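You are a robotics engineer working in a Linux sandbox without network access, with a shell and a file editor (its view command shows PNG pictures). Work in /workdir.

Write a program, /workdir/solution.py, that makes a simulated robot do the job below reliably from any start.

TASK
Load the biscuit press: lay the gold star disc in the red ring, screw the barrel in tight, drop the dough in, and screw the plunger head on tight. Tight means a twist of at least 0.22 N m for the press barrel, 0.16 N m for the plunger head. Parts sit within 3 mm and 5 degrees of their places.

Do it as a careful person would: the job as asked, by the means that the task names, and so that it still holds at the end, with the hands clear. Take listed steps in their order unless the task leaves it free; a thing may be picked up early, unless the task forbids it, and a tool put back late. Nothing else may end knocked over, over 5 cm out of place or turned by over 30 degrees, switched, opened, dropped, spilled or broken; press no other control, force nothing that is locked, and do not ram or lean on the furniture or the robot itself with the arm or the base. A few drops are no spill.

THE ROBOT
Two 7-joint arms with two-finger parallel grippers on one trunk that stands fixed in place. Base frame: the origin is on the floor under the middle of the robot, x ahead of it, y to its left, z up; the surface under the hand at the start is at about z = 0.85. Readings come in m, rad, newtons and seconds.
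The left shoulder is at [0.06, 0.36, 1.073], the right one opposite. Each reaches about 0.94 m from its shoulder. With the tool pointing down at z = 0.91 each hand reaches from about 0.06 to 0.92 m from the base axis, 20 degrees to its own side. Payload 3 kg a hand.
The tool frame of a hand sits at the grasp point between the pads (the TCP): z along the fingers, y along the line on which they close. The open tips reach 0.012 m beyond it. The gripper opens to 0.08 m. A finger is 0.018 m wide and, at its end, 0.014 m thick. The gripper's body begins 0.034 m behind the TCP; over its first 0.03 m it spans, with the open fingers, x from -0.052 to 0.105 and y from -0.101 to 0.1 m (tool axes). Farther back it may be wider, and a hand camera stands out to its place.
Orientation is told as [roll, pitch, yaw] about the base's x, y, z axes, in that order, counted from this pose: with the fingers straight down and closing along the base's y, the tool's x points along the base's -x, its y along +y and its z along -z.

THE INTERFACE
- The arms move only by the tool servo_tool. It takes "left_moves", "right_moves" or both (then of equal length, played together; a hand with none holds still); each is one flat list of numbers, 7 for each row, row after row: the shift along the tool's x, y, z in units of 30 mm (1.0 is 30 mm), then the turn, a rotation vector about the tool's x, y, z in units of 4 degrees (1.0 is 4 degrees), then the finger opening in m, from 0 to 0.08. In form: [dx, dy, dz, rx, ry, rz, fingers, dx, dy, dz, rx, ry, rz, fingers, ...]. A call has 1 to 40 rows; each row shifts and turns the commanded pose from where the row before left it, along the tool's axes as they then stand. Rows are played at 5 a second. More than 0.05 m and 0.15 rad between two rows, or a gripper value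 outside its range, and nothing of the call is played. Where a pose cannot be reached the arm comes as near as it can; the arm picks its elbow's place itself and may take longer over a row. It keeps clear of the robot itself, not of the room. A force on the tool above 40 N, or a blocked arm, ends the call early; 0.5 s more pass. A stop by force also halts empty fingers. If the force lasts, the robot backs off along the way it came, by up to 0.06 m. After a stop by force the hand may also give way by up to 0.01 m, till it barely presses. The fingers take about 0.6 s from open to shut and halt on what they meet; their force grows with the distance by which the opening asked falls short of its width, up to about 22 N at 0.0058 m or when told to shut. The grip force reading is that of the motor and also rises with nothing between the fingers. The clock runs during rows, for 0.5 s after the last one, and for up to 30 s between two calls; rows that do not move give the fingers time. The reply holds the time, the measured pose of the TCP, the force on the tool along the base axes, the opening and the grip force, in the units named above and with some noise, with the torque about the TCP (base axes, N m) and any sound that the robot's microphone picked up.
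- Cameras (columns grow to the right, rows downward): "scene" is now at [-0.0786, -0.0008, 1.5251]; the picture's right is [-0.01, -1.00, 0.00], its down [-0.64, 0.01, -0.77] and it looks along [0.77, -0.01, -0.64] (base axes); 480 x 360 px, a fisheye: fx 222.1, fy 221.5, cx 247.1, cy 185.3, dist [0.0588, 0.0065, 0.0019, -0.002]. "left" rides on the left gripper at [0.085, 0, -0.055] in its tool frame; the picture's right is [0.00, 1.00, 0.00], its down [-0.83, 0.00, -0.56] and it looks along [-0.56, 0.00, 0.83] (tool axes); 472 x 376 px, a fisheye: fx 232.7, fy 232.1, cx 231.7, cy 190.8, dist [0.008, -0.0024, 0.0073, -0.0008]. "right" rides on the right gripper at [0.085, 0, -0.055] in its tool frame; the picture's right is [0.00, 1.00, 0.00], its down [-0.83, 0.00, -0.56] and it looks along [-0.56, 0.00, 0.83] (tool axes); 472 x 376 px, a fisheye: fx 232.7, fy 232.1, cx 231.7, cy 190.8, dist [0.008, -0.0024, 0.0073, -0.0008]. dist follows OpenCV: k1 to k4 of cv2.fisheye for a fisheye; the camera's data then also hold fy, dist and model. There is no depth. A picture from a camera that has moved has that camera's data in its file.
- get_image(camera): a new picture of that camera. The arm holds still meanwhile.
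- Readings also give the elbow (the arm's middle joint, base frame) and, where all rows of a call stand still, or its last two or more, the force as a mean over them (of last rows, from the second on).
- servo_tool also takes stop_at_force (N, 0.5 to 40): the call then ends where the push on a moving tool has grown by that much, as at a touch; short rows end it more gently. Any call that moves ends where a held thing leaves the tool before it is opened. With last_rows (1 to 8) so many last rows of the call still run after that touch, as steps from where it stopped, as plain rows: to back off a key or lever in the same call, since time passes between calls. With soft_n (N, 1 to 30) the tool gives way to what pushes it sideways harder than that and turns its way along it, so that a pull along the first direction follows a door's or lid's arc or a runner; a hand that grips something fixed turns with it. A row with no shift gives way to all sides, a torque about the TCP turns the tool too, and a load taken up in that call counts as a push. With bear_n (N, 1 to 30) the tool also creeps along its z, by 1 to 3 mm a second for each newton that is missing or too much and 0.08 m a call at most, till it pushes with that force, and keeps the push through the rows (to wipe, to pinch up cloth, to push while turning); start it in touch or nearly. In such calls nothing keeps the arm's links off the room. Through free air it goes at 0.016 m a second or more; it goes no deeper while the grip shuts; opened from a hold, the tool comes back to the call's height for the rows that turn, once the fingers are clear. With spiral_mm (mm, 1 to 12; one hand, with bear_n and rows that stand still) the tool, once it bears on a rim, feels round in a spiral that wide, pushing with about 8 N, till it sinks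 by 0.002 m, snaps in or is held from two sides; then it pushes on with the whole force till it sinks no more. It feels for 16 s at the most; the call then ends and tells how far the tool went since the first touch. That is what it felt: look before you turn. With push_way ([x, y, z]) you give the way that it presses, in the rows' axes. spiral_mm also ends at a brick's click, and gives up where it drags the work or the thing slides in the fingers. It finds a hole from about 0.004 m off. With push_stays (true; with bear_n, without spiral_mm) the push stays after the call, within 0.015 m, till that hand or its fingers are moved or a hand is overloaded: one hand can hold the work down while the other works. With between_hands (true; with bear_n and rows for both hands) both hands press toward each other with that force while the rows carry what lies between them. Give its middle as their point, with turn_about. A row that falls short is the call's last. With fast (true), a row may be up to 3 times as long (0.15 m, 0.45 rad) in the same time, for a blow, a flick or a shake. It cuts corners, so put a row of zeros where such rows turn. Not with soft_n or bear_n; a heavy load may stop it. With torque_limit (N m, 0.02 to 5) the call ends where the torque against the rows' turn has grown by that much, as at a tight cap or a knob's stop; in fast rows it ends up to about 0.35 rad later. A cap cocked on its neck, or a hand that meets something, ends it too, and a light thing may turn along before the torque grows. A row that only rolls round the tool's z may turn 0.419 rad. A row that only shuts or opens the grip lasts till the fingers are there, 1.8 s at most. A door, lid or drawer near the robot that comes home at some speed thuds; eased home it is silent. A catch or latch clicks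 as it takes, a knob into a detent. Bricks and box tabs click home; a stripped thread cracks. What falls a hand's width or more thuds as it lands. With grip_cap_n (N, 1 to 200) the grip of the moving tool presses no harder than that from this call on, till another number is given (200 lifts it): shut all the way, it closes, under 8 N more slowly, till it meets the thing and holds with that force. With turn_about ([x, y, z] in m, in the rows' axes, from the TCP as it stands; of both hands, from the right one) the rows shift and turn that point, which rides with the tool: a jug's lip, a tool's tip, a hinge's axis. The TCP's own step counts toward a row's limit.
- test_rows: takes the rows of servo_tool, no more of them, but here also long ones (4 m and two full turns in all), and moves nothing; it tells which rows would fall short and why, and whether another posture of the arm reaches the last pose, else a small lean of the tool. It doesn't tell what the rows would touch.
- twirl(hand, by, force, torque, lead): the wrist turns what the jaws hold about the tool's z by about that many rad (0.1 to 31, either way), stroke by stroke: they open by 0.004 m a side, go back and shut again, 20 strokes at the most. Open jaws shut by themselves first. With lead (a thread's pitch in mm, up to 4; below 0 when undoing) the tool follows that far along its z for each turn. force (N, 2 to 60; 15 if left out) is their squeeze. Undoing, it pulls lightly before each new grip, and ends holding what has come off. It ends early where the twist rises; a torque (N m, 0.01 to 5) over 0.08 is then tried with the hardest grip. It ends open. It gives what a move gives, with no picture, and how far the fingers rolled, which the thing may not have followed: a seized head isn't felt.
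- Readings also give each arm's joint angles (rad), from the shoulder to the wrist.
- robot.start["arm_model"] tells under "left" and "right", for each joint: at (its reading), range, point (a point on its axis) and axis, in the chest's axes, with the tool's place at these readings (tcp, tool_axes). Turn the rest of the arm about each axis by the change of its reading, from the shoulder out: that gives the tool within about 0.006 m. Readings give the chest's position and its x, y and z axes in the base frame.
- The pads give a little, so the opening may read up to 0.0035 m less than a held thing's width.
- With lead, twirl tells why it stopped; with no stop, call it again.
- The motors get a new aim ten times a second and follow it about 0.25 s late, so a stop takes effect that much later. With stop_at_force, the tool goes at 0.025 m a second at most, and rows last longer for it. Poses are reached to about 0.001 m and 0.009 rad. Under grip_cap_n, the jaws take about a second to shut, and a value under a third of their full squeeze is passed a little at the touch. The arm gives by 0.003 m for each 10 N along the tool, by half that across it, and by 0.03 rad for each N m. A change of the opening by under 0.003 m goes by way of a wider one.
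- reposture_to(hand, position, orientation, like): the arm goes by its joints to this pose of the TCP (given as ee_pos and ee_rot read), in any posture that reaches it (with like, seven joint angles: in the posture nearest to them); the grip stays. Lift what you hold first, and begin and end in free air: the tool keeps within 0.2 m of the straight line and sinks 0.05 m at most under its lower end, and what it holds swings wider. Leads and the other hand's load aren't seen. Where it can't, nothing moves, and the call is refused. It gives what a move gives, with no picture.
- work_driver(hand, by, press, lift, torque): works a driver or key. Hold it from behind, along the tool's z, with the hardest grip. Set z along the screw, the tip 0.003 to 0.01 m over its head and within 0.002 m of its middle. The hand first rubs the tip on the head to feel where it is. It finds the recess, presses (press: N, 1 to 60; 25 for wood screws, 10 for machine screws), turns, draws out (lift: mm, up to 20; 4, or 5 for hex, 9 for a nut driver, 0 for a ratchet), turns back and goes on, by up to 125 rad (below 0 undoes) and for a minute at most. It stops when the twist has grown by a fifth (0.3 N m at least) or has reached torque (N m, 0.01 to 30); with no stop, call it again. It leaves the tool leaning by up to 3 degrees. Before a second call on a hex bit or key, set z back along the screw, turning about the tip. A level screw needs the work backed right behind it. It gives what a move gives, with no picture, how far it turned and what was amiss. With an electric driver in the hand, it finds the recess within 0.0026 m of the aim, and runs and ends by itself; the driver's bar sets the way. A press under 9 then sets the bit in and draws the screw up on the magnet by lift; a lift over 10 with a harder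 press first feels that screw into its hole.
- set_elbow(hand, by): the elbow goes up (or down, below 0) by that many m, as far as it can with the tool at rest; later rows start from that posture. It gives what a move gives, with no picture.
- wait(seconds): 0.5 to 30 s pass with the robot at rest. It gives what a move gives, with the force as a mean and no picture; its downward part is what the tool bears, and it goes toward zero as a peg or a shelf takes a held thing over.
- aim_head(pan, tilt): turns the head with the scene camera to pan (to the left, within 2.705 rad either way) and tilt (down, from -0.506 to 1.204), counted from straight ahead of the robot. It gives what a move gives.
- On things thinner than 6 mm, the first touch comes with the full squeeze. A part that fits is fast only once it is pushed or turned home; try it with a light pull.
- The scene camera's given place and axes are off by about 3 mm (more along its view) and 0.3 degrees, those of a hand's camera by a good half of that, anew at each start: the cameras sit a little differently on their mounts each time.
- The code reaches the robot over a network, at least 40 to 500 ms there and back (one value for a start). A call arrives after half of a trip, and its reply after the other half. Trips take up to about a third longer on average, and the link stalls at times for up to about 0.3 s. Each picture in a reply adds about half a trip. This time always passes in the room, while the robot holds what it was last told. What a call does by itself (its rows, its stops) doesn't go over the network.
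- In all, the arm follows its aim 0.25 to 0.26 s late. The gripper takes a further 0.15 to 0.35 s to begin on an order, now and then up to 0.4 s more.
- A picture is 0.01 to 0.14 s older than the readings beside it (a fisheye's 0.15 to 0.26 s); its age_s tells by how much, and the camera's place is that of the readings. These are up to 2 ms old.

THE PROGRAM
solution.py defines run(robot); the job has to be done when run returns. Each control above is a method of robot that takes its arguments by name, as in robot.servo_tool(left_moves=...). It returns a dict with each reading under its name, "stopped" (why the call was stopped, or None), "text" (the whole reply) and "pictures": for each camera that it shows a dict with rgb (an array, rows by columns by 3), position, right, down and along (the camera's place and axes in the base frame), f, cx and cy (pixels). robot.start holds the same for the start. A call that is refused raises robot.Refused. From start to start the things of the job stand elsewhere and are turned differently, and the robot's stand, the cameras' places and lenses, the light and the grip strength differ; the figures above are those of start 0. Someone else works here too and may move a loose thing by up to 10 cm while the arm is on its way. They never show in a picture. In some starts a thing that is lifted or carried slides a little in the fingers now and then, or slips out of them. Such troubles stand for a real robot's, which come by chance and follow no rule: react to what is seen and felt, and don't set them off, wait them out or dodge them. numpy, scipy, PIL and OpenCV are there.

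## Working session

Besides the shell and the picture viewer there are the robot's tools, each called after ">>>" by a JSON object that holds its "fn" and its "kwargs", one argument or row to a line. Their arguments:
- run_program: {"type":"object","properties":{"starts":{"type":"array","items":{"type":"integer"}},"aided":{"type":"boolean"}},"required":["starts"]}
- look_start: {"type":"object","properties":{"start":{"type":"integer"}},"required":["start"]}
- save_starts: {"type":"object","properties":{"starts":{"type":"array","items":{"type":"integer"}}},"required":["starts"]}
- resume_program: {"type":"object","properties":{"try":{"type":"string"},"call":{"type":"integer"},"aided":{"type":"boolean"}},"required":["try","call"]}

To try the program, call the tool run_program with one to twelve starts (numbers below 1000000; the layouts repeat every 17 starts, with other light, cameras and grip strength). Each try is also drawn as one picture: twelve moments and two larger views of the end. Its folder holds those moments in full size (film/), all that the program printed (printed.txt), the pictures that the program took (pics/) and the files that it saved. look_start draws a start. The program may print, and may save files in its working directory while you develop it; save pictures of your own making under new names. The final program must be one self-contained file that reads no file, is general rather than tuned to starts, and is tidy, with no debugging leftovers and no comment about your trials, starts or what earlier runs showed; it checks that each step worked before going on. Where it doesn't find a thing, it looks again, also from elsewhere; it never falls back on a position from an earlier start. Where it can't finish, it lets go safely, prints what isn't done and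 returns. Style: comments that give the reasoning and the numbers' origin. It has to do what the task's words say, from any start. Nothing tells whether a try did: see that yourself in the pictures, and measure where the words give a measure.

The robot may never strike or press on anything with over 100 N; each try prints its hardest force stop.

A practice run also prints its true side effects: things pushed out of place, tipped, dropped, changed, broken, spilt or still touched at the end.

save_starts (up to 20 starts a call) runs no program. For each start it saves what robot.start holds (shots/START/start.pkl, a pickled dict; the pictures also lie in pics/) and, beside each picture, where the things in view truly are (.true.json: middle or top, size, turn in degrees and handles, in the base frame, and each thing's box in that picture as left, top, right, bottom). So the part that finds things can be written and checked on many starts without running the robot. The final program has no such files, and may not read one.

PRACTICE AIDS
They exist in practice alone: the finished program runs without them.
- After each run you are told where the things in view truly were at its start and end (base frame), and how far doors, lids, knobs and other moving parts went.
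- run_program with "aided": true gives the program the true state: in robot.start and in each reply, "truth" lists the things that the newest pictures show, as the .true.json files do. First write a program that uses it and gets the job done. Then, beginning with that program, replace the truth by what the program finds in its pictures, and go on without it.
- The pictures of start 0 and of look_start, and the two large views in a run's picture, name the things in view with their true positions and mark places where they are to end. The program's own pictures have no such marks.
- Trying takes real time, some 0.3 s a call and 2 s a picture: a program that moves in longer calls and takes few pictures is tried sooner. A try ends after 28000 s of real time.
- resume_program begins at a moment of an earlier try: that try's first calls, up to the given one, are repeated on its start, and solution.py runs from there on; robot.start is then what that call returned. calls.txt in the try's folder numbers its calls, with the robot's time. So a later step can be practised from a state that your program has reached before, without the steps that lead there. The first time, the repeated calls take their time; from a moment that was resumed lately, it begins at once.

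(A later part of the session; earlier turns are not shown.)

>>> {"fn": "run_program", "kwargs": {
  "starts": [1,2],
  "aided": true
}}

```text
start 1: the program ran to its end; ended at 370 s after 231 calls; force stops 0; side effects: none; picture: runs/016_start1/film.png
truly, at the start (base frame, m): press foot ring middle [0.751, 0.005, 0.863], turned 150.0 degrees; star disc middle [0.732, 0.207, 0.873], turned -89.0 degrees; chilled dough log middle [0.563, -0.04, 0.885], turned 102.0 degrees; press barrel middle [0.621, 0.038, 0.905], turned -18.0 degrees; plunger head middle [0.727, -0.207, 0.902], turned -158.0 degrees; dough dish middle [0.618, -0.085, 0.857], turned -90.0 degrees; flower disc middle [0.731, 0.279, 0.873], turned -89.0 degrees; disc stand middle [0.732, 0.207, 0.861], turned -89.0 degrees; ribbon disc middle [0.734, 0.135, 0.873], turned -89.0 degrees
truly, at the end (base frame, m): press foot ring middle [0.58, 0.16, 0.863], turned -115.0 degrees; chilled dough log middle [0.58, 0.159, 0.9], turned -35.0 degrees; press barrel middle [0.58, 0.16, 0.92], turned 146.0 degrees; plunger head middle [0.58, 0.16, 1.016], turned -129.0 degrees; flower disc middle [0.731, 0.279, 0.873], turned -89.0 degrees
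, -2.1, 24.0] grip 36.1
      | 185.8 taken
  stroke [0.5821 0.1574 0.9424] [0.865, 0.975] 0 ring 23.0 -0.674
      | 189.1 taken
      | 190.9 taken
      | 192.5 taken
      | 200.3 taken
      | 202.1 taken
      | 204.1 taken
      | 205.8 taken
  INHAND dough gripped [ 1.  0. 33.] tilt 1 w 0.041 at [0.562, -0.039, 0.885] t 205.8
      | 208.5 taken
  INHAND dough lifted 0.995 [ 1. -1. 33.] tilt 1 w 0.041 at [0.562, -0.04, 1.031] t 208.5
      | 211.7 taken
  INHAND dough carried [ 1. -1. 33.] tilt 1 w 0.041 at [0.578, 0.162, 1.03] t 211.7
      | 213.9 taken
  INHAND dough hover [ 1. -0. 32.] tilt 1 w 0.041 at [0.578, 0.162, 0.968] t 213.9
      | 215.2 taken
      | 217.6 taken
  INHAND dough touch [ 1. -0. 32.] tilt 1 w 0.041 at [0.58, 0.161, 0.955] t 217.6
      | 219.2 taken
      | 220.9 taken
      | 222.5 taken
dough {'name': 'chilled dough log', 'centre': [0.58, 0.161, 0.9], 'size': [0.042, 0.042, 0.07], 'yaw': 103.0, 'tilt': 0, 'foot_top_z': [0.865, 0.935]}
      | 226.8 taken
      | 228.4 taken
      | 230.6 taken
      | 232.7 taken
  INHAND head gripped [-0.  0. 46.] tilt 0 w 0.0129 at [0.727, -0.207, 0.903] t 232.7
      | 235.3 taken
  INHAND head lifted 0.995 [-1.  0. 47.] tilt 0 w 0.0129 at [0.727, -0.206, 1.048] t 235.3
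      | 242.7 taken
  INHAND head carried [-0.  0. 47.] tilt 0 w 0.0129 at [0.578, 0.161, 1.048] t 242.7
      | 244.3 taken
  INHAND head hover [-1.  0. 47.] tilt 0 w 0.0129 at [0.577, 0.161, 1.036] t 244.3
      | 245.7 taken
      | 248.0 taken
  INHAND head touch [-1. -0. 46.] tilt 0 w 0.0129 at [0.579, 0.161, 1.025] t 248.0
      | 253.6 taken
  stroke [0.5803 0.1618 1.0699] [0.971, 1.076] 0 ring 18.0 0.661
      | 262.4 taken
      | 269.7 taken
  stroke [0.5806 0.1622 1.0671] [0.969, 1.074] 0 ring 16.0 0.656
      | 278.4 taken
      | 285.9 taken
  stroke [0.5796 0.1615 1.0649] [0.968, 1.073] 0 ring 14.0 0.653
      | 294.5 taken
      | 302.4 taken
  stroke [0.5799 0.1619 1.0657] [0.966, 1.072] 0 ring 11.0 0.651
      | 311.2 taken
      | 318.4 taken
  stroke [0.5803 0.162  1.063 ] [0.965, 1.07] 0 ring 10.0 0.649
      | 327.2 taken
      | 334.3 taken
  stroke [0.5805 0.162  1.061 ] [0.963, 1.068] 0 ring 5.0 0.648
      | 343.0 taken
  TIGHT head [0.17, 0.26, 0.25, 0.25, 0.14, 0.22, 0.13, 0.27] [0.9, -1.2, 22.5] grip 37.9
      | 357.4 taken
  stroke [0.5806 0.1613 1.0581] [0.963, 1.068] 0 ring -115.0 -0.047
      | 361.3 taken
      | 363.1 taken
      | 364.6 taken
      | 369.0 taken
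      | 369.0 taken

start 2: the program ran to its end; ended at 180 s after 113 calls; force stops 0; side effects: none; picture: runs/016_start2/film.png
truly, at the start (base frame, m): press foot ring middle [0.644, -0.033, 0.863], turned -2.0 degrees; star disc middle [0.61, 0.159, 0.873], turned -76.0 degrees; chilled dough log middle [0.684, -0.371, 0.885], turned -58.0 degrees; press barrel middle [0.715, -0.122, 0.905], turned 127.0 degrees; plunger head middle [0.813, -0.298, 0.902], turned -112.0 degrees; ribbon disc middle [0.627, 0.089, 0.873], turned -76.0 degrees; disc stand middle [0.61, 0.159, 0.861], turned -76.0 degrees; flower disc middle [0.592, 0.229, 0.873], turned -76.0 degrees; dough dish middle [0.618, -0.135, 0.857], turned -90.0 degrees
truly, at the end (base frame, m): press foot ring middle [0.642, -0.039, 0.863], turned -125.0 degrees; star disc middle [0.642, -0.039, 0.863], turned 161.0 degrees; chilled dough log middle [0.706, -0.373, 0.885], turned -59.0 degrees; press barrel middle [0.642, -0.039, 0.92], turned -165.0 degrees; plunger head middle [0.813, -0.298, 0.902], turned -112.0 degrees; pastry brush middle [0.92, -0.45, 0.855], turned -78.0 degrees; dough dish middle [0.618, -0.135, 0.857], turned -90.0 degrees; flower disc middle [0.592, 0.229, 0.873], turned -76.0 degrees; tapered steel bowl middle [0.96, -0.13, 0.88], turned -90.0 degrees; disc stand middle [0.61, 0.159, 0.861], turned -76.0 degrees
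c gripped [0. 0. 2.] tilt 0 w 0.0534 at [0.61, 0.159, 0.874] t 21.9
      | 23.8 taken
  INHAND disc lifted 0.942 [-0. -0.  3.] tilt 0 w 0.0534 at [0.608, 0.158, 0.944] t 23.8
      | 26.6 taken
  INHAND disc carried [ 0. -0.  3.] tilt 1 w 0.0534 at [0.644, -0.034, 0.944] t 26.6
      | 28.3 taken
  INHAND disc hover [-0.  0.  2.] tilt 1 w 0.0534 at [0.644, -0.033, 0.899] t 28.3
      | 29.5 taken
      | 31.9 taken
  INHAND disc touch [ 0. -0.  2.] tilt 1 w 0.0534 at [0.644, -0.034, 0.887] t 31.9
      | 33.5 taken
      | 35.1 taken
      | 36.9 taken
disc {'name': 'star disc', 'centre': [0.644, -0.034, 0.863], 'size': [0.055, 0.055, 0.003], 'yaw': -75.0, 'tilt': 0, 'foot_top_z': [0.862, 0.865]}
      | 44.9 taken
      | 46.3 taken
      | 48.5 taken
      | 50.4 taken
  INHAND barrel gripped [ 1.  0. 32.] tilt 0 w 0.0554 at [0.715, -0.122, 0.905] t 50.4
      | 52.2 taken
  INHAND barrel lifted 0.897 [ 2.  0. 32.] tilt 0 w 0.0554 at [0.715, -0.123, 0.951] t 52.2
      | 60.4 taken
  INHAND barrel carried [ 2. -0. 32.] tilt 0 w 0.0554 at [0.647, -0.034, 0.952] t 60.4
      | 61.8 taken
  INHAND barrel hover [ 1. -0. 32.] tilt 0 w 0.0554 at [0.647, -0.034, 0.941] t 61.8
      | 63.0 taken
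      | 65.1 taken
  INHAND barrel touch [ 2.  0. 32.] tilt 0 w 0.0554 at [0.645, -0.034, 0.929] t 65.1
      | 72.8 taken
  stroke [ 0.6446 -0.0357  0.9586] [0.872, 0.982] 0 ring -5.0 1.471
      | 83.2 taken
      | 92.7 taken
  stroke [ 0.6449 -0.0346  0.9532] [0.869, 0.98] 0 ring -11.0 1.463
      | 103.3 taken
      | 112.6 taken
  stroke [ 0.6439 -0.0352  0.951 ] [0.867, 0.977] 0 ring -14.0 1.454
      | 123.1 taken
      | 132.7 taken
  stroke [ 0.6444 -0.0364  0.945 ] [0.865, 0.975] 0 ring -24.0 1.445
      | 143.2 taken
  TIGHT barrel [-0.07, 0.18, 0.17, 0.2, 0.21, 0.22, 0.29, 0.3] [-0.9, -2.5, 29.1] grip 30.6
      | 156.2 taken
  stroke [ 0.6444 -0.0345  0.9405] [0.865, 0.975] 0 ring -124.0 -0.731
      | 160.8 taken
      | 162.4 taken
      | 163.8 taken
      | 168.0 taken
      | 169.6 taken
      | 171.4 taken
      | 173.0 taken
  INHAND dough gripped [ 1. -1. 37.] tilt 1 w 0.041 at [0.684, -0.37, 0.885] t 173.0
      | 175.4 heard: thud
      | 175.4 taken
  INHAND dough lifted 0.995 [-23.  -2. 181.] tilt 0 w 0.0001 at [0.706, -0.373, 0.885] t 175.4
      | 179.2 taken
      | 179.2 taken
GAVE UP lost dough {'name': 'chilled dough log', 'centre': [0.706, -0.373, 0.885], 'size': [0.042, 0.042, 0.07], 'yaw': -59.0, 'tilt': 0, 'foot_top_z': [0.85, 0.92]}
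```

```bash
cd /workdir; ls -la . src dev runs | head -100
```

```text
.:
total 48
drwxr-xr-x  8 agent agent  4096 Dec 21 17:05 .
drwxr-xr-x 22 root  root   4096 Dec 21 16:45 ..
drwxr-xr-x  2 agent agent  4096 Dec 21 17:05 dev
drwxr-xr-x  2 agent agent  4096 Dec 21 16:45 pics
drwxr-xr-x 18 agent agent  4096 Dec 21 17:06 runs
drwxr-xr-x 19 agent agent  4096 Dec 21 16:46 shots
-rw-r--r--  1 agent agent 11531 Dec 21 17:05 solution.py
drwxr-xr-x  2 agent agent  4096 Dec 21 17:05 src
drwxr-xr-x  3 agent agent  4096 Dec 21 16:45 start0

dev:
total 64
drwxr-xr-x 2 agent agent  4096 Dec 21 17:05 .
drwxr-xr-x 8 agent agent  4096 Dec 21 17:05 ..
-rw-r--r-- 1 agent agent 10139 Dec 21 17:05 aided_quick.py
-rw-r--r-- 1 agent agent  1531 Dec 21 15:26 cam.py
-rw-r--r-- 1 agent agent  1162 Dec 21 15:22 e1.py
-rw-r--r-- 1 agent agent  1399 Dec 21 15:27 e2.py
-rw-r--r-- 1 agent agent   685 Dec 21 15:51 e3.py
-rw-r--r-- 1 agent agent  1194 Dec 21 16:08 e4.py
-rw-r--r-- 1 agent agent  1453 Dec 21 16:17 e5.py
-rw-r--r-- 1 agent agent   881 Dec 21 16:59 e6.py
-rw-r--r-- 1 agent agent  1782 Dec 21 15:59 kin.py
-rw-r--r-- 1 agent agent  3844 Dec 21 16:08 lib0.py
-rwxr-xr-x 1 agent agent    61 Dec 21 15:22 mk.sh
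-rw-r--r-- 1 agent agent   762 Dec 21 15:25 mont.py

runs:
total 72
drwxr-xr-x 18 agent agent 4096 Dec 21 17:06 .
drwxr-xr-x  8 agent agent 4096 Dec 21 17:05 ..
drwxr-xr-x  2 agent agent 4096 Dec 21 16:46 002_start0
drwxr-xr-x  2 agent agent 4096 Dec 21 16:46 003_start0
drwxr-xr-x  2 agent agent 4096 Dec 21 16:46 004_start0
drwxr-xr-x  2 agent agent 4096 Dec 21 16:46 005_start0
drwxr-xr-x  2 agent agent 4096 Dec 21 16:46 006_start0
drwxr-xr-x  2 agent agent 4096 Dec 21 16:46 007_start0
drwxr-xr-x  2 agent agent 4096 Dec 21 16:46 008_start0
drwxr-xr-x  2 agent agent 4096 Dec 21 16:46 009_start0
drwxr-xr-x  2 agent agent 4096 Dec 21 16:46 010_start0
drwxr-xr-x  2 agent agent 4096 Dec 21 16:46 011_start0
drwxr-xr-x  2 agent agent 4096 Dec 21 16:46 012_start0
drwxr-xr-x  2 agent agent 4096 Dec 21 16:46 013_start0
drwxr-xr-x  4 agent agent 4096 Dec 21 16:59 014_start0
drwxr-xr-x  4 agent agent 4096 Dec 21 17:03 015_start0
drwxr-xr-x  4 agent agent 4096 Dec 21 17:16 016_start1
drwxr-xr-x  4 agent agent 4096 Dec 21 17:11 016_start2

src:
total 12
drwxr-xr-x 2 agent agent 4096 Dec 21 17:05 .
drwxr-xr-x 8 agent agent 4096 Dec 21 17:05 ..
-rw-r--r-- 1 agent agent 1392 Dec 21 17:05 a_base.py
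```

```bash
cd /workdir; cat src/a_base.py; cat dev/aided_quick.py; cat dev/cam.py; cat dev/mont.py; cat dev/kin.py
```

```text
"""Load a biscuit press: disc into the ring, barrel in, dough in, plunger head on."""
import cv2
import numpy as np
from scipy import ndimage
from scipy.optimize import least_squares
from scipy.spatial.transform import Rotation

UP = np.array([0.0, 0.0, 1.0])
DOWN = np.diag([-1.0, 1.0, -1.0])   # tool axes with the fingers straight down
HANDS = ("left", "right")
TABLE_Z = 0.85

RADIUS = {"ring": 0.033, "disc": 0.0275, "barrel": 0.0275, "dough": 0.021, "head": 0.033}
HEIGHT = {"ring": 0.027, "disc": 0.003, "barrel": 0.110, "dough": 0.070, "head": 0.105}
POST_TOP = 0.022
DISC_SPACING = 0.072
LEDGE = 0.012
PITCH = 0.003
TIP = 0.012


class Trouble(Exception):
    """A step went wrong in a way that a fresh look and a new attempt may mend."""


class GiveUp(Exception):
    """The job can't be carried on safely."""


def unit(v):
    return v / np.linalg.norm(v, axis=-1, keepdims=True)


def wrap(angle, period=2 * np.pi):
    return (angle + period / 2) % period - period / 2


def turn(rotvec):
    return Rotation.from_rotvec(rotvec).as_matrix()


def tool_axes(pose):
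    """Columns: the tool's axes for a pose [x, y, z, roll, pitch, yaw]."""
    return Rotation.from_euler("xyz", pose[3:]).as_matrix() @ DOWN


def make_pose(xy, z, yaw, roll=0.0, pitch=0.0):
    return np.array([xy[0], xy[1], z, roll, pitch, yaw])


def raised(pose, z):
    return np.r_[pose[:2], z, pose[3:]]

import json
np.set_printoptions(suppress=True, precision=4)
NAMES = {'ring':'press foot ring','disc':'star disc','barrel':'press barrel','dough':'chilled dough log','head':'plunger head'}
class Arms:
    def __init__(s, robot):
        s.robot = robot; s.state = dict(robot.start); s.truth={}; s.log=[]
        s.aim = {h: np.r_[s.state[h+'_ee_pos'], s.state[h+'_ee_rot']] for h in HANDS}
        s.jaws = {h: 0.08 for h in HANDS}
        s.note(robot.start)
    def note(s, rep):
        s.state.update(rep)
        for t in rep.get('truth', []): s.truth[t['name']] = t
        skip = ('stops so far','time_s','left_','right_','chest','head pan','left joints','right joints','truth')
        for l in rep['text'].split('\n'):
            if not l.startswith(skip) and 'as much as was asked' not in l and 'age_s' not in l: print('      |', s.state['time_s'], l[:250])
        return rep
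    def pose(s, h):
        p = np.r_[s.state[h+'_ee_pos'], s.state[h+'_ee_rot']]
        p[5] = s.aim[h][5] + wrap(p[5]-s.aim[h][5]); return p
    def move(s, h, *poses, jaws=None, step=0.04, swing=0.13, rest=0, **kw):
        if jaws is not None: s.jaws[h] = jaws
        chain = [s.aim[h]]
        for g in poses:
            d = g - chain[-1]; a = chain[-1]
            n = int(max(1, np.ceil(np.linalg.norm(d[:3])/step), np.ceil(np.linalg.norm(d[3:])/swing)))
            chain += [a + d*(i+1)/n for i in range(n)]
        chain += [chain[-1]]*rest
        for i in range(0, len(chain)-1, 40):
            part = chain[i:i+41]; rows=[]
            for a, b in zip(part, part[1:]):
                A = tool_axes(a)
                rows += list(A.T@(b-a)[:3]/0.03) + list(Rotation.from_matrix(A.T@tool_axes(b)).as_rotvec()/np.radians(4)) + [s.jaws[h]]
            rep = s.note(s.robot.servo_tool(**{h+'_moves': [float(v) for v in rows]}, **kw))
            s.aim[h] = part[-1]
            if rep['stopped']:
                s.aim[h] = s.pose(h); return rep['stopped']
            if 'bear_n' in kw:
                s.aim[h] = part[-1].copy(); s.aim[h][2] = s.pose(h)[2] - 0.00066*s.state[h+'_ft_force'][2]
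    def place(s, h, pose):
        s.move(h, pose, step=0.02, rest=1)
        for _ in range(3):
            e = pose - s.pose(h)
            if np.linalg.norm(e[:2]) < 0.0005 and abs(e[2])<0.001: break
            s.aim[h] = s.aim[h] - e; s.move(h, s.aim[h]+e, rest=1)
    def grip(s, h, w, **kw):
        s.move(h, jaws=w, rest=1, **kw); return s.state[h+'_gripper_width']
    def look(s, h):
        rep = s.note(s.robot.get_image(camera=h)); s.log.append({'cam':h,'t':s.state['time_s'],'truth':rep['truth'],'w':s.state.get(h+'_gripper_width'),'pose':list(s.pose(h)) if h!='scene' else None})
    def T(s, n): return s.truth[NAMES[n]]
SH = {'left': np.array([0.06,0.36]), 'right': np.array([0.06,-0.36])}
def az(h, xy): d = np.array(xy[:2])-SH[h]; return np.arctan2(d[1], d[0])
def dist(h, xy): return np.linalg.norm(np.array(xy[:2])-SH[h])
def q7(h, xy, yaw): return (yaw-az(h,xy))*(1 if h=='left' else -1)
def run(robot):
    A = Arms(robot)
    try: job(A)
    except GiveUp as e: print('GAVE UP', e)
    finally: json.dump(A.log, open('looks.json','w'))
def job(A):
    park = {'left': make_pose([0.45,0.38],1.17,0), 'right': make_pose([0.45,-0.38],1.17,0)}
    for h in HANDS:
        sg = 1 if h=='left' else -1
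        for y in (0.02,0.22) if h=='right' else (0.22,):
            A.move(h, make_pose([0.56,sg*y],1.15,0), rest=2); A.look(h)
        A.move(h, park[h])
    def obstacles(skip):
        return [(np.array(A.T(n)['centre'][:2]), RADIUS[n], A.T(n)['foot_top_z'][1]) for n in NAMES if n not in skip]
    def clear(xy, z, yaw, skip):
        pts = [(x,y,0.034) for x in (-.03,.03) for y in np.linspace(-.104,.104,9)]+[(x,0,0.044) for x in (-.055,.06,.09,.115)]+[(0,y,-0.012) for y in (-.056,.056)]
        P = np.array(pts); c,s_=np.cos(yaw),np.sin(yaw); Q = np.c_[-c*P[:,0]-s_*P[:,1], -s_*P[:,0]+c*P[:,1]]+xy
        return min([0.025]+[np.min(np.maximum(np.linalg.norm(Q-o,axis=1)-r, (z+P[:,2]-t)*2)) for o,r,t in obstacles(skip)])
    def inhand(h, n, tag):
        t = A.T(n); p = A.pose(h); d = tool_axes(p).T@(np.array(t['centre'])-p[:3])
        print('  INHAND', n, tag, np.round(d*1000), 'tilt', t['tilt'], 'w', A.state[h+'_gripper_width'], 'at', t['centre'], 't', A.state['time_s'])
        if np.linalg.norm(d[:2])>0.02 or A.state[h+'_gripper_width']<0.005:
            A.note(A.robot.wait(seconds=3)); A.look(h); A.look('scene'); raise GiveUp('lost %s %s'%(n,A.T(n)))
    def pick(n, depth, yaws=None):
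        h = min(HANDS, key=lambda h: dist(h, A.T(n)['centre']))
        o = 'left' if h=='right' else 'right'
        if np.linalg.norm(A.aim[o]-park[o])>0.01: A.move(o, raised(A.aim[o],1.05), park[o])
        for k in range(4):
            t = A.T(n); xy = np.array(t['centre'][:2]); z = t['foot_top_z'][1]-depth
            far = dist(h,xy)>0.77
            ys = np.radians(np.arange(-270,271,15)) if yaws is None else np.radians(t['yaw']+np.arange(-720,720,180))
            if far and yaws is None: ys=[az(h,xy)]
            ys = [y for y in ys if -3.2<q7(h,xy,y)<1.7]
            yaw = max(ys, key=lambda y: clear(xy,z,y,[n])-0.001*abs(y-az(h,xy)))
            g = make_pose(xy,z,yaw,pitch=-0.35*far*np.cos(yaw-az(h,xy)))
            if np.linalg.norm(A.aim[h][:2]-xy)>0.01: A.move(h, raised(A.aim[h],max(1.03,A.aim[h][2])))
            moved=False
            for zz in (1.03, t['foot_top_z'][1]+0.04, z):
                A.move(h, raised(g,zz), step=0.04 if zz>z else 0.015, rest=2, jaws=0.08); A.look(h)
                if np.linalg.norm(np.array(A.T(n)['centre'][:2])-xy)>0.003:
                    print('  MOVED', n, 'at hand z', zz, xy, A.T(n)['centre']); moved=True; A.move(h, raised(g,1.03)); break
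            if not moved: break
        w = A.grip(h, 0.0); A.look(h); inhand(h,n,'gripped'); return h
    def carry(h, n, to, foot, yaw=None):
        p = A.aim[h]; lift = p[2]-A.T(n)['foot_top_z'][0]
        for k in range(3):
            xy = np.array(A.T(to)['centre'][:2]) if isinstance(to,str) else to
            p = A.aim[h]; tops=[0.865]
            for o,r,t in obstacles([n]):
                u=np.clip((o-p[:2])@(xy-p[:2])/max(1e-9,(xy-p[:2])@(xy-p[:2])),0,1); d=np.linalg.norm(p[:2]+u*(xy-p[:2])-o)
                if d<r+0.07: tops.append(t)
                elif d<r+0.12: tops.append(t-lift-0.034)
            z = max(tops)+0.02+lift
            y = yaw if yaw is not None else max([y for y in np.radians(np.arange(-270,271,15)) if -3.2<q7(h,xy,y)<1.7], key=lambda y: clear(xy,foot+lift,y,[n,to] if isinstance(to,str) else [n])-0.001*abs(y-p[5]))
            st=A.move(h, raised(p,z), step=0.025, rest=2); A.look(h); inhand(h,n,'lifted %.3f'%(z-lift))
            g = make_pose(xy,z,y,p[3],p[4])
            st=A.move(h, g, step=0.025, swing=0.1, rest=2); A.look(h); inhand(h,n,'carried')
            if not isinstance(to,str) or np.linalg.norm(np.array(A.T(to)['centre'][:2])-xy)<0.003: break
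            print('  MOVED target', to)
        A.move(h, raised(g,foot+lift+0.012), step=0.02, rest=2); A.look(h); inhand(h,n,'hover')
        e = xy-np.array(A.T(n)['centre'][:2]); g = A.aim[h].copy(); g[:2]+=e
        A.move(h, g, rest=1); A.look(h)
        st=A.move(h, raised(g,foot+lift-0.012), step=0.003, stop_at_force=3); A.look(h); inhand(h,n,'touch')
    def release(h, w=0.08):
        A.grip(h,w); A.look(h); A.move(h, raised(A.aim[h],A.aim[h][2]+0.05), rest=2, jaws=0.08); A.look(h)
        A.move(h, raised(A.aim[h],max(1.03,A.aim[h][2]+0.03)), rest=2); A.look(h)
    r = np.array(A.T('ring')['centre'][:2])
    if max(dist(h,r) for h in HANDS)>0.725:
        dish=np.array(A.truth['dough dish']['centre'][:2])
        obs=[(o,rr+0.03*(t>0.9)) for o,rr,t in obstacles(['ring'])]+[(dish,0.044)]+[(np.array(A.truth[k]['centre'][:2]),0.04) for k in ('ribbon disc','flower disc')]
        c=[np.array([x,y]) for x in np.arange(dish[0]-0.04,0.7,0.01) for y in np.arange(-0.2,0.2,0.01)]
        c=[p for p in c if max(dist(h,p) for h in HANDS)<0.735]
        spot=max(c,key=lambda p:min(0.075,min(np.linalg.norm(p-o)-rr for o,rr in obs))-0.02*max(dist(h,p) for h in HANDS))
        print('spot',spot,min(np.linalg.norm(spot-o)-rr for o,rr in obs))
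        h=pick('ring',-0.002); carry(h,'ring',spot,0.85); release(h)
    h=pick('disc',-0.0015,yaws=1); carry(h,'disc','ring',0.8845); release(h,0.066); print('disc',A.T('disc'))
    def screw(h,n,press,final):
        xy=A.pose(h)[:2]; stroke=np.radians(270 if n=='barrel' else 180)
        y0=az(h,xy)+(np.radians(95) if h=='left' else np.radians(185)) - (0 if n=='barrel' else 0.7)
        done=0
        while True:
            last = done>np.radians(1070)
            st=A.move(h, A.aim[h]-[0,0,0,0,0,stroke if not last else 0.02], swing=0.14, bear_n=press); done+=stroke
            if last:
                T=[]
                for k in range(8):
                    A.move(h, A.aim[h]-[0,0,0,0,0,0.3], swing=0.1, bear_n=final); T.append(A.state[h+'_wrist_torque'][2])
                print('  TIGHT',n,T,A.state[h+'_ft_force'],'grip',A.state[h+'_finger_force'])
            A.look(h); t=A.T(n); print('  stroke',A.pose(h)[:3],t['foot_top_z'],t['tilt'],'ring',A.T('ring')['yaw'],A.state[h+'_joint angles'][6])
            if st or t['tilt']>3: raise GiveUp('screw')
            A.move(h, raised(A.aim[h],A.pose(h)[2])); A.grip(h,0.08)
            if last: return
            c=np.array(t['centre'][:2]); g=make_pose(c,t['foot_top_z'][1]-(0.028 if n=='barrel' else 0.006),A.aim[h][5]+stroke)
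            A.move(h,g,rest=1); A.look(h); A.grip(h,0.0)
    def start_yaw(h,n):
        xy=A.T('ring')['centre']; return az(h,xy)+(np.radians(95) if h=='left' else np.radians(185)) - (0 if n=='barrel' else 0.7)
    h=pick('barrel',0.022); carry(h,'barrel','ring',0.874,start_yaw(h,'barrel')); screw(h,'barrel',12,27); release(h)
    h=pick('dough',0.003); carry(h,'dough','barrel',0.92); release(h,0.06); print('dough',A.T('dough'))
    h=pick('head',0.006,yaws=1); carry(h,'head','barrel',0.972,start_yaw(h,'head')); screw(h,'head',10,22); release(h)
    A.move(h,raised(A.aim[h],1.15),park[h],rest=2); A.look(h); A.look('scene')
import numpy as np, json, cv2
from PIL import Image
def load(path):
    p=json.load(open(path.replace('.png','.json')))
    p={k:(np.array(v) if isinstance(v,list) else v) for k,v in p.items()}
    p['rgb']=np.array(Image.open(path).convert('RGB'))
    return p
def project(p,X):
    X=np.asarray(X,float); D=X-p['position']
    x=D@p['right'];y=D@p['down'];z=D@p['along']
    r=np.hypot(x,y)+1e-12; t=np.arctan2(r,z); k=p['dist']; t2=t*t
    td=t*(1+t2*(k[0]+t2*(k[1]+t2*(k[2]+t2*k[3]))))
    return np.stack([p['cx']+p['f']*td*x/r,p['cy']+p['fy']*td*y/r],-1)
def rays(p,uv):
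    uv=np.asarray(uv,float); a=(uv[...,0]-p['cx'])/p['f']; b=(uv[...,1]-p['cy'])/p['fy']
    td=np.hypot(a,b)+1e-12; t=td.copy(); k=p['dist']
    for _ in range(8):
        t2=t*t; t=td/(1+t2*(k[0]+t2*(k[1]+t2*(k[2]+t2*k[3]))))
    s=np.sin(t)/td
    return (s*a)[...,None]*p['right']+(s*b)[...,None]*p['down']+np.cos(t)[...,None]*p['along']
def plane(p,o,u,v,half,res):
    n=int(2*half/res); g=(np.arange(n)+.5)*res-half
    X=np.array(o)+g[None,:,None]*np.array(u,float)+g[:,None,None]*np.array(v,float)
    uv=project(p,X).astype(np.float32)
    return cv2.remap(p['rgb'],uv[...,0],uv[...,1],cv2.INTER_CUBIC)
def grid(im,half,res,step=0.01):
    im=im.copy(); n=im.shape[0]
    for k in range(-int(half/step),int(half/step)+1):
        q=int(round((k*step+half)/res))
        if 0<=q<n:
            c=(0,255,255) if k else (255,0,255)
            im[q,::4]=c; im[::4,q]=c
    return im
def gamma(im,g=0.6): return (255*(im/255.)**g).astype(np.uint8)
import sys
from PIL import Image, ImageDraw
import argparse
ap=argparse.ArgumentParser(); ap.add_argument('files',nargs='+'); ap.add_argument('-c',type=int,default=3); ap.add_argument('-s',type=float,default=1); ap.add_argument('-b',type=int,nargs=4); ap.add_argument('-o',default='/tmp/m.png')
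a=ap.parse_args()
ims=[Image.open(f).convert('RGB') for f in a.files]
if a.b: ims=[i.crop(a.b) for i in ims]
ims=[i.resize((int(i.width*a.s),int(i.height*a.s)),Image.BICUBIC) for i in ims]
w=max(i.width for i in ims);h=max(i.height for i in ims)
W=Image.new('RGB',(w*min(a.c,len(ims)),h*((len(ims)+a.c-1)//a.c)))
for k,i in enumerate(ims):
    ImageDraw.Draw(i).text((3,3),a.files[k].split('/')[-1],fill=(255,255,0))
    W.paste(i,(w*(k%a.c),h*(k//a.c)))
W.save(a.o)
import numpy as np, pickle
from scipy.spatial.transform import Rotation as Rot
np.set_printoptions(suppress=True,precision=3)
from lib0 import DOWN,rz,ry,rx,yawR
class Arm:
    def __init__(s,start,h):
        m=start['arm_model'][h]; s.at=np.array(m['at']); s.rng=np.array(m['range']); c=np.array(start['chest position'])
        s.pt=np.array(m['point'])+c; s.ax=np.array(m['axis']); s.ax/=np.linalg.norm(s.ax,axis=1)[:,None]; s.tcp=np.array(m['tcp'])+c; s.R=np.array(m['tool_axes']).T
    def fk(s,q):
        R=np.eye(3);t=np.zeros(3);P=[];A=[]
        for i in range(7):
            p=R@s.pt[i]+t;a=R@s.ax[i];P.append(p);A.append(a)
            D=Rot.from_rotvec(a*(q[i]-s.at[i])).as_matrix(); R=D@R; t=D@(t-p)+p
        return R@s.tcp+t,R@s.R,np.array(P),np.array(A)
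    def ik(s,p,R,q,it=30):
        q=np.array(q,float)
        for _ in range(it):
            x,Q,P,A=s.fk(q); e=np.r_[p-x,0.3*Rot.from_matrix(R@Q.T).as_rotvec()]
            if np.linalg.norm(e)<1e-4: break
            J=np.vstack([np.cross(A,x-P).T,0.3*A.T]); q=np.clip(q+J.T@np.linalg.solve(J@J.T+1e-4*np.eye(6),e),s.rng[:,0],s.rng[:,1])
        return q,np.linalg.norm(e)
    def track(s,q,p1,R1,n=20):
        p0,R0,_,_=s.fk(q); rv=Rot.from_matrix(R0.T@R1).as_rotvec()
        for i in range(1,n+1): q,e=s.ik(p0+(p1-p0)*i/n,R0@Rot.from_rotvec(rv*i/n).as_matrix(),q)
        return q,e
if __name__=='__main__':
    st=pickle.load(open('../shots/0/start.pkl','rb'))
    a=Arm(st,'left')
    for W in ([0.62,0.07,0.95],[0.55,0,0.95]):
      for az in (-45,-70,-90,-110):
        for up in (1,0):
            R=rz(np.radians(az))@(ry(-np.radians(80))@rz(np.pi*up)@DOWN)
            q,e=a.track(a.at,np.array(W),R); x,Q,P,A=a.fk(q)
            print(W,az,'x',Q[:,0],'q',q,round(e,4),'wrist',P[5],'elb',P[3])
```

```bash
cd /workdir; python3 dev/mont.py shots/0/pics/000_scene.png shots/0/pics/000_left.png shots/0/pics/000_right.png shots/5/pics/000_scene.png shots/5/pics/000_left.png shots/5/pics/000_right.png -c 3 -s 1.3; ls shots/0 shots/0/pics; cat shots/0/pics/000_scene.true.json | head -60; ls runs/016_start1/pics | wc -l; cat runs/016_start1/printed.txt | grep -v taken | head -120
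```

```text
shots/0:
pics
start.pkl

shots/0/pics:
000_left.json
000_left.png
000_left.true.json
000_right.json
000_right.png
000_right.true.json
000_scene.json
000_scene.png
000_scene.true.json
{"time_s": 0.0, "things": [{"name": "press foot ring", "centre": [0.621, 0.069, 0.863], "size": [0.066, 0.066, 0.027], "yaw": -72.0, "tilt": 0, "foot_top_z": [0.85, 0.877], "box": [223, 194, 237, 208]}, {"name": "star disc", "centre": [0.644, 0.274, 0.873], "size": [0.055, 0.055, 0.003], "yaw": -89.0, "tilt": 0, "foot_top_z": [0.872, 0.875], "box": [178, 192, 191, 201]}, {"name": "chilled dough log", "centre": [0.717, -0.154, 0.885], "size": [0.042, 0.042, 0.07], "yaw": -179.0, "tilt": 0, "foot_top_z": [0.85, 0.92], "box": [274, 174, 284, 191]}, {"name": "press barrel", "centre": [0.559, -0.193, 0.905], "size": [0.055, 0.055, 0.11], "yaw": -160.0, "tilt": 0, "foot_top_z": [0.85, 0.96], "box": [285, 189, 302, 218]}, {"name": "plunger head", "centre": [0.746, -0.034, 0.902], "size": [0.066, 0.066, 0.105], "yaw": 75.0, "tilt": 0, "foot_top_z": [0.85, 0.955], "box": [246, 166, 260, 190]}, {"name": "ribbon disc", "centre": [0.645, 0.202, 0.873], "size": [0.055, 0.055, 0.003], "yaw": -89.0, "tilt": 0, "foot_top_z": [0.872, 0.875], "box": [194, 191, 206, 200]}, {"name": "disc stand", "centre": [0.644, 0.274, 0.861], "size": [0.21, 0.064, 0.022], "yaw": -89.0, "tilt": 0, "foot_top_z": [0.85, 0.872], "box": [162, 193, 209, 206]}, {"name": "flower disc", "centre": [0.643, 0.346, 0.873], "size": [0.055, 0.055, 0.003], "yaw": -89.0, "tilt": 0, "foot_top_z": [0.872, 0.875], "box": [164, 192, 176, 201]}, {"name": "dough dish", "centre": [0.568, -0.035, 0.857], "size": [0.088, 0.086, 0.014], "yaw": -90.0, "tilt": 0, "foot_top_z": [0.85, 0.864], "box": [243, 202, 265, 218]}]}180
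spot [0.578 0.16 ] 0.07185609765295209
  INHAND ring gripped [ 5. -0. 16.] tilt 0 w 0.0651 at [0.751, 0.005, 0.863] t 21.7
  INHAND ring lifted 0.980 [ 5.  0. 15.] tilt 0 w 0.0651 at [0.751, 0.005, 0.994] t 24.3
  INHAND ring carried [ 5. -0. 16.] tilt 0 w 0.0651 at [0.578, 0.16, 0.993] t 27.7
  INHAND ring hover [ 4.  0. 16.] tilt 0 w 0.0651 at [0.579, 0.159, 0.875] t 30.3
  INHAND ring touch [ 5. -0. 15.] tilt 0 w 0.0651 at [0.578, 0.16, 0.864] t 34.1
  INHAND disc gripped [ 1. -0.  2.] tilt 0 w 0.0534 at [0.731, 0.207, 0.874] t 49.7
  INHAND disc lifted 0.942 [ 1. -0.  2.] tilt 0 w 0.0534 at [0.731, 0.208, 0.943] t 51.7
  INHAND disc carried [1. 0. 3.] tilt 0 w 0.0534 at [0.578, 0.161, 0.943] t 54.5
  INHAND disc hover [ 1. -0.  2.] tilt 0 w 0.0534 at [0.577, 0.161, 0.899] t 56.4
  INHAND disc touch [1. 0. 2.] tilt 0 w 0.0534 at [0.579, 0.16, 0.887] t 60.1
disc {'name': 'star disc', 'centre': [0.578, 0.161, 0.863], 'size': [0.055, 0.055, 0.003], 'yaw': -90.0, 'tilt': 0, 'foot_top_z': [0.862, 0.865]}
  INHAND barrel gripped [-0. -0. 33.] tilt 0 w 0.0548 at [0.614, 0.032, 0.905] t 76.7
  INHAND barrel lifted 0.940 [ 0. -1. 33.] tilt 0 w 0.0548 at [0.614, 0.031, 0.995] t 78.9
  INHAND barrel carried [ 0. -0. 33.] tilt 0 w 0.0548 at [0.578, 0.16, 0.995] t 82.9
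  INHAND barrel hover [-0.  0. 33.] tilt 0 w 0.0548 at [0.578, 0.16, 0.941] t 84.9
  INHAND barrel touch [-0.  0. 33.] tilt 0 w 0.0548 at [0.579, 0.16, 0.929] t 88.6
  stroke [0.5807 0.1588 0.9598] [0.872, 0.982] 0 ring 146.0 -2.971
  stroke [0.5801 0.1591 0.9515] [0.869, 0.98] 0 ring 143.0 -2.946
  stroke [0.5801 0.1593 0.9519] [0.867, 0.977] 0 ring 140.0 -2.941
  stroke [0.5802 0.1601 0.9482] [0.865, 0.975] 0 ring 137.0 -2.937
  TIGHT barrel [0.1, 0.28, 0.23, 0.25, 0.21, 0.16, 0.21, 0.23] [-1.3, -2.1, 24.0] grip 36.1
  stroke [0.5821 0.1574 0.9424] [0.865, 0.975] 0 ring 23.0 -0.674
  INHAND dough gripped [ 1.  0. 33.] tilt 1 w 0.041 at [0.562, -0.039, 0.885] t 205.8
  INHAND dough lifted 0.995 [ 1. -1. 33.] tilt 1 w 0.041 at [0.562, -0.04, 1.031] t 208.5
  INHAND dough carried [ 1. -1. 33.] tilt 1 w 0.041 at [0.578, 0.162, 1.03] t 211.7
  INHAND dough hover [ 1. -0. 32.] tilt 1 w 0.041 at [0.578, 0.162, 0.968] t 213.9
  INHAND dough touch [ 1. -0. 32.] tilt 1 w 0.041 at [0.58, 0.161, 0.955] t 217.6
dough {'name': 'chilled dough log', 'centre': [0.58, 0.161, 0.9], 'size': [0.042, 0.042, 0.07], 'yaw': 103.0, 'tilt': 0, 'foot_top_z': [0.865, 0.935]}
  INHAND head gripped [-0.  0. 46.] tilt 0 w 0.0129 at [0.727, -0.207, 0.903] t 232.7
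  INHAND head lifted 0.995 [-1.  0. 47.] tilt 0 w 0.0129 at [0.727, -0.206, 1.048] t 235.3
  INHAND head carried [-0.  0. 47.] tilt 0 w 0.0129 at [0.578, 0.161, 1.048] t 242.7
  INHAND head hover [-1.  0. 47.] tilt 0 w 0.0129 at [0.577, 0.161, 1.036] t 244.3
  INHAND head touch [-1. -0. 46.] tilt 0 w 0.0129 at [0.579, 0.161, 1.025] t 248.0
  stroke [0.5803 0.1618 1.0699] [0.971, 1.076] 0 ring 18.0 0.661
  stroke [0.5806 0.1622 1.0671] [0.969, 1.074] 0 ring 16.0 0.656
  stroke [0.5796 0.1615 1.0649] [0.968, 1.073] 0 ring 14.0 0.653
  stroke [0.5799 0.1619 1.0657] [0.966, 1.072] 0 ring 11.0 0.651
  stroke [0.5803 0.162  1.063 ] [0.965, 1.07] 0 ring 10.0 0.649
  stroke [0.5805 0.162  1.061 ] [0.963, 1.068] 0 ring 5.0 0.648
  TIGHT head [0.17, 0.26, 0.25, 0.25, 0.14, 0.22, 0.13, 0.27] [0.9, -1.2, 22.5] grip 37.9
  stroke [0.5806 0.1613 1.0581] [0.963, 1.068] 0 ring -115.0 -0.047
```

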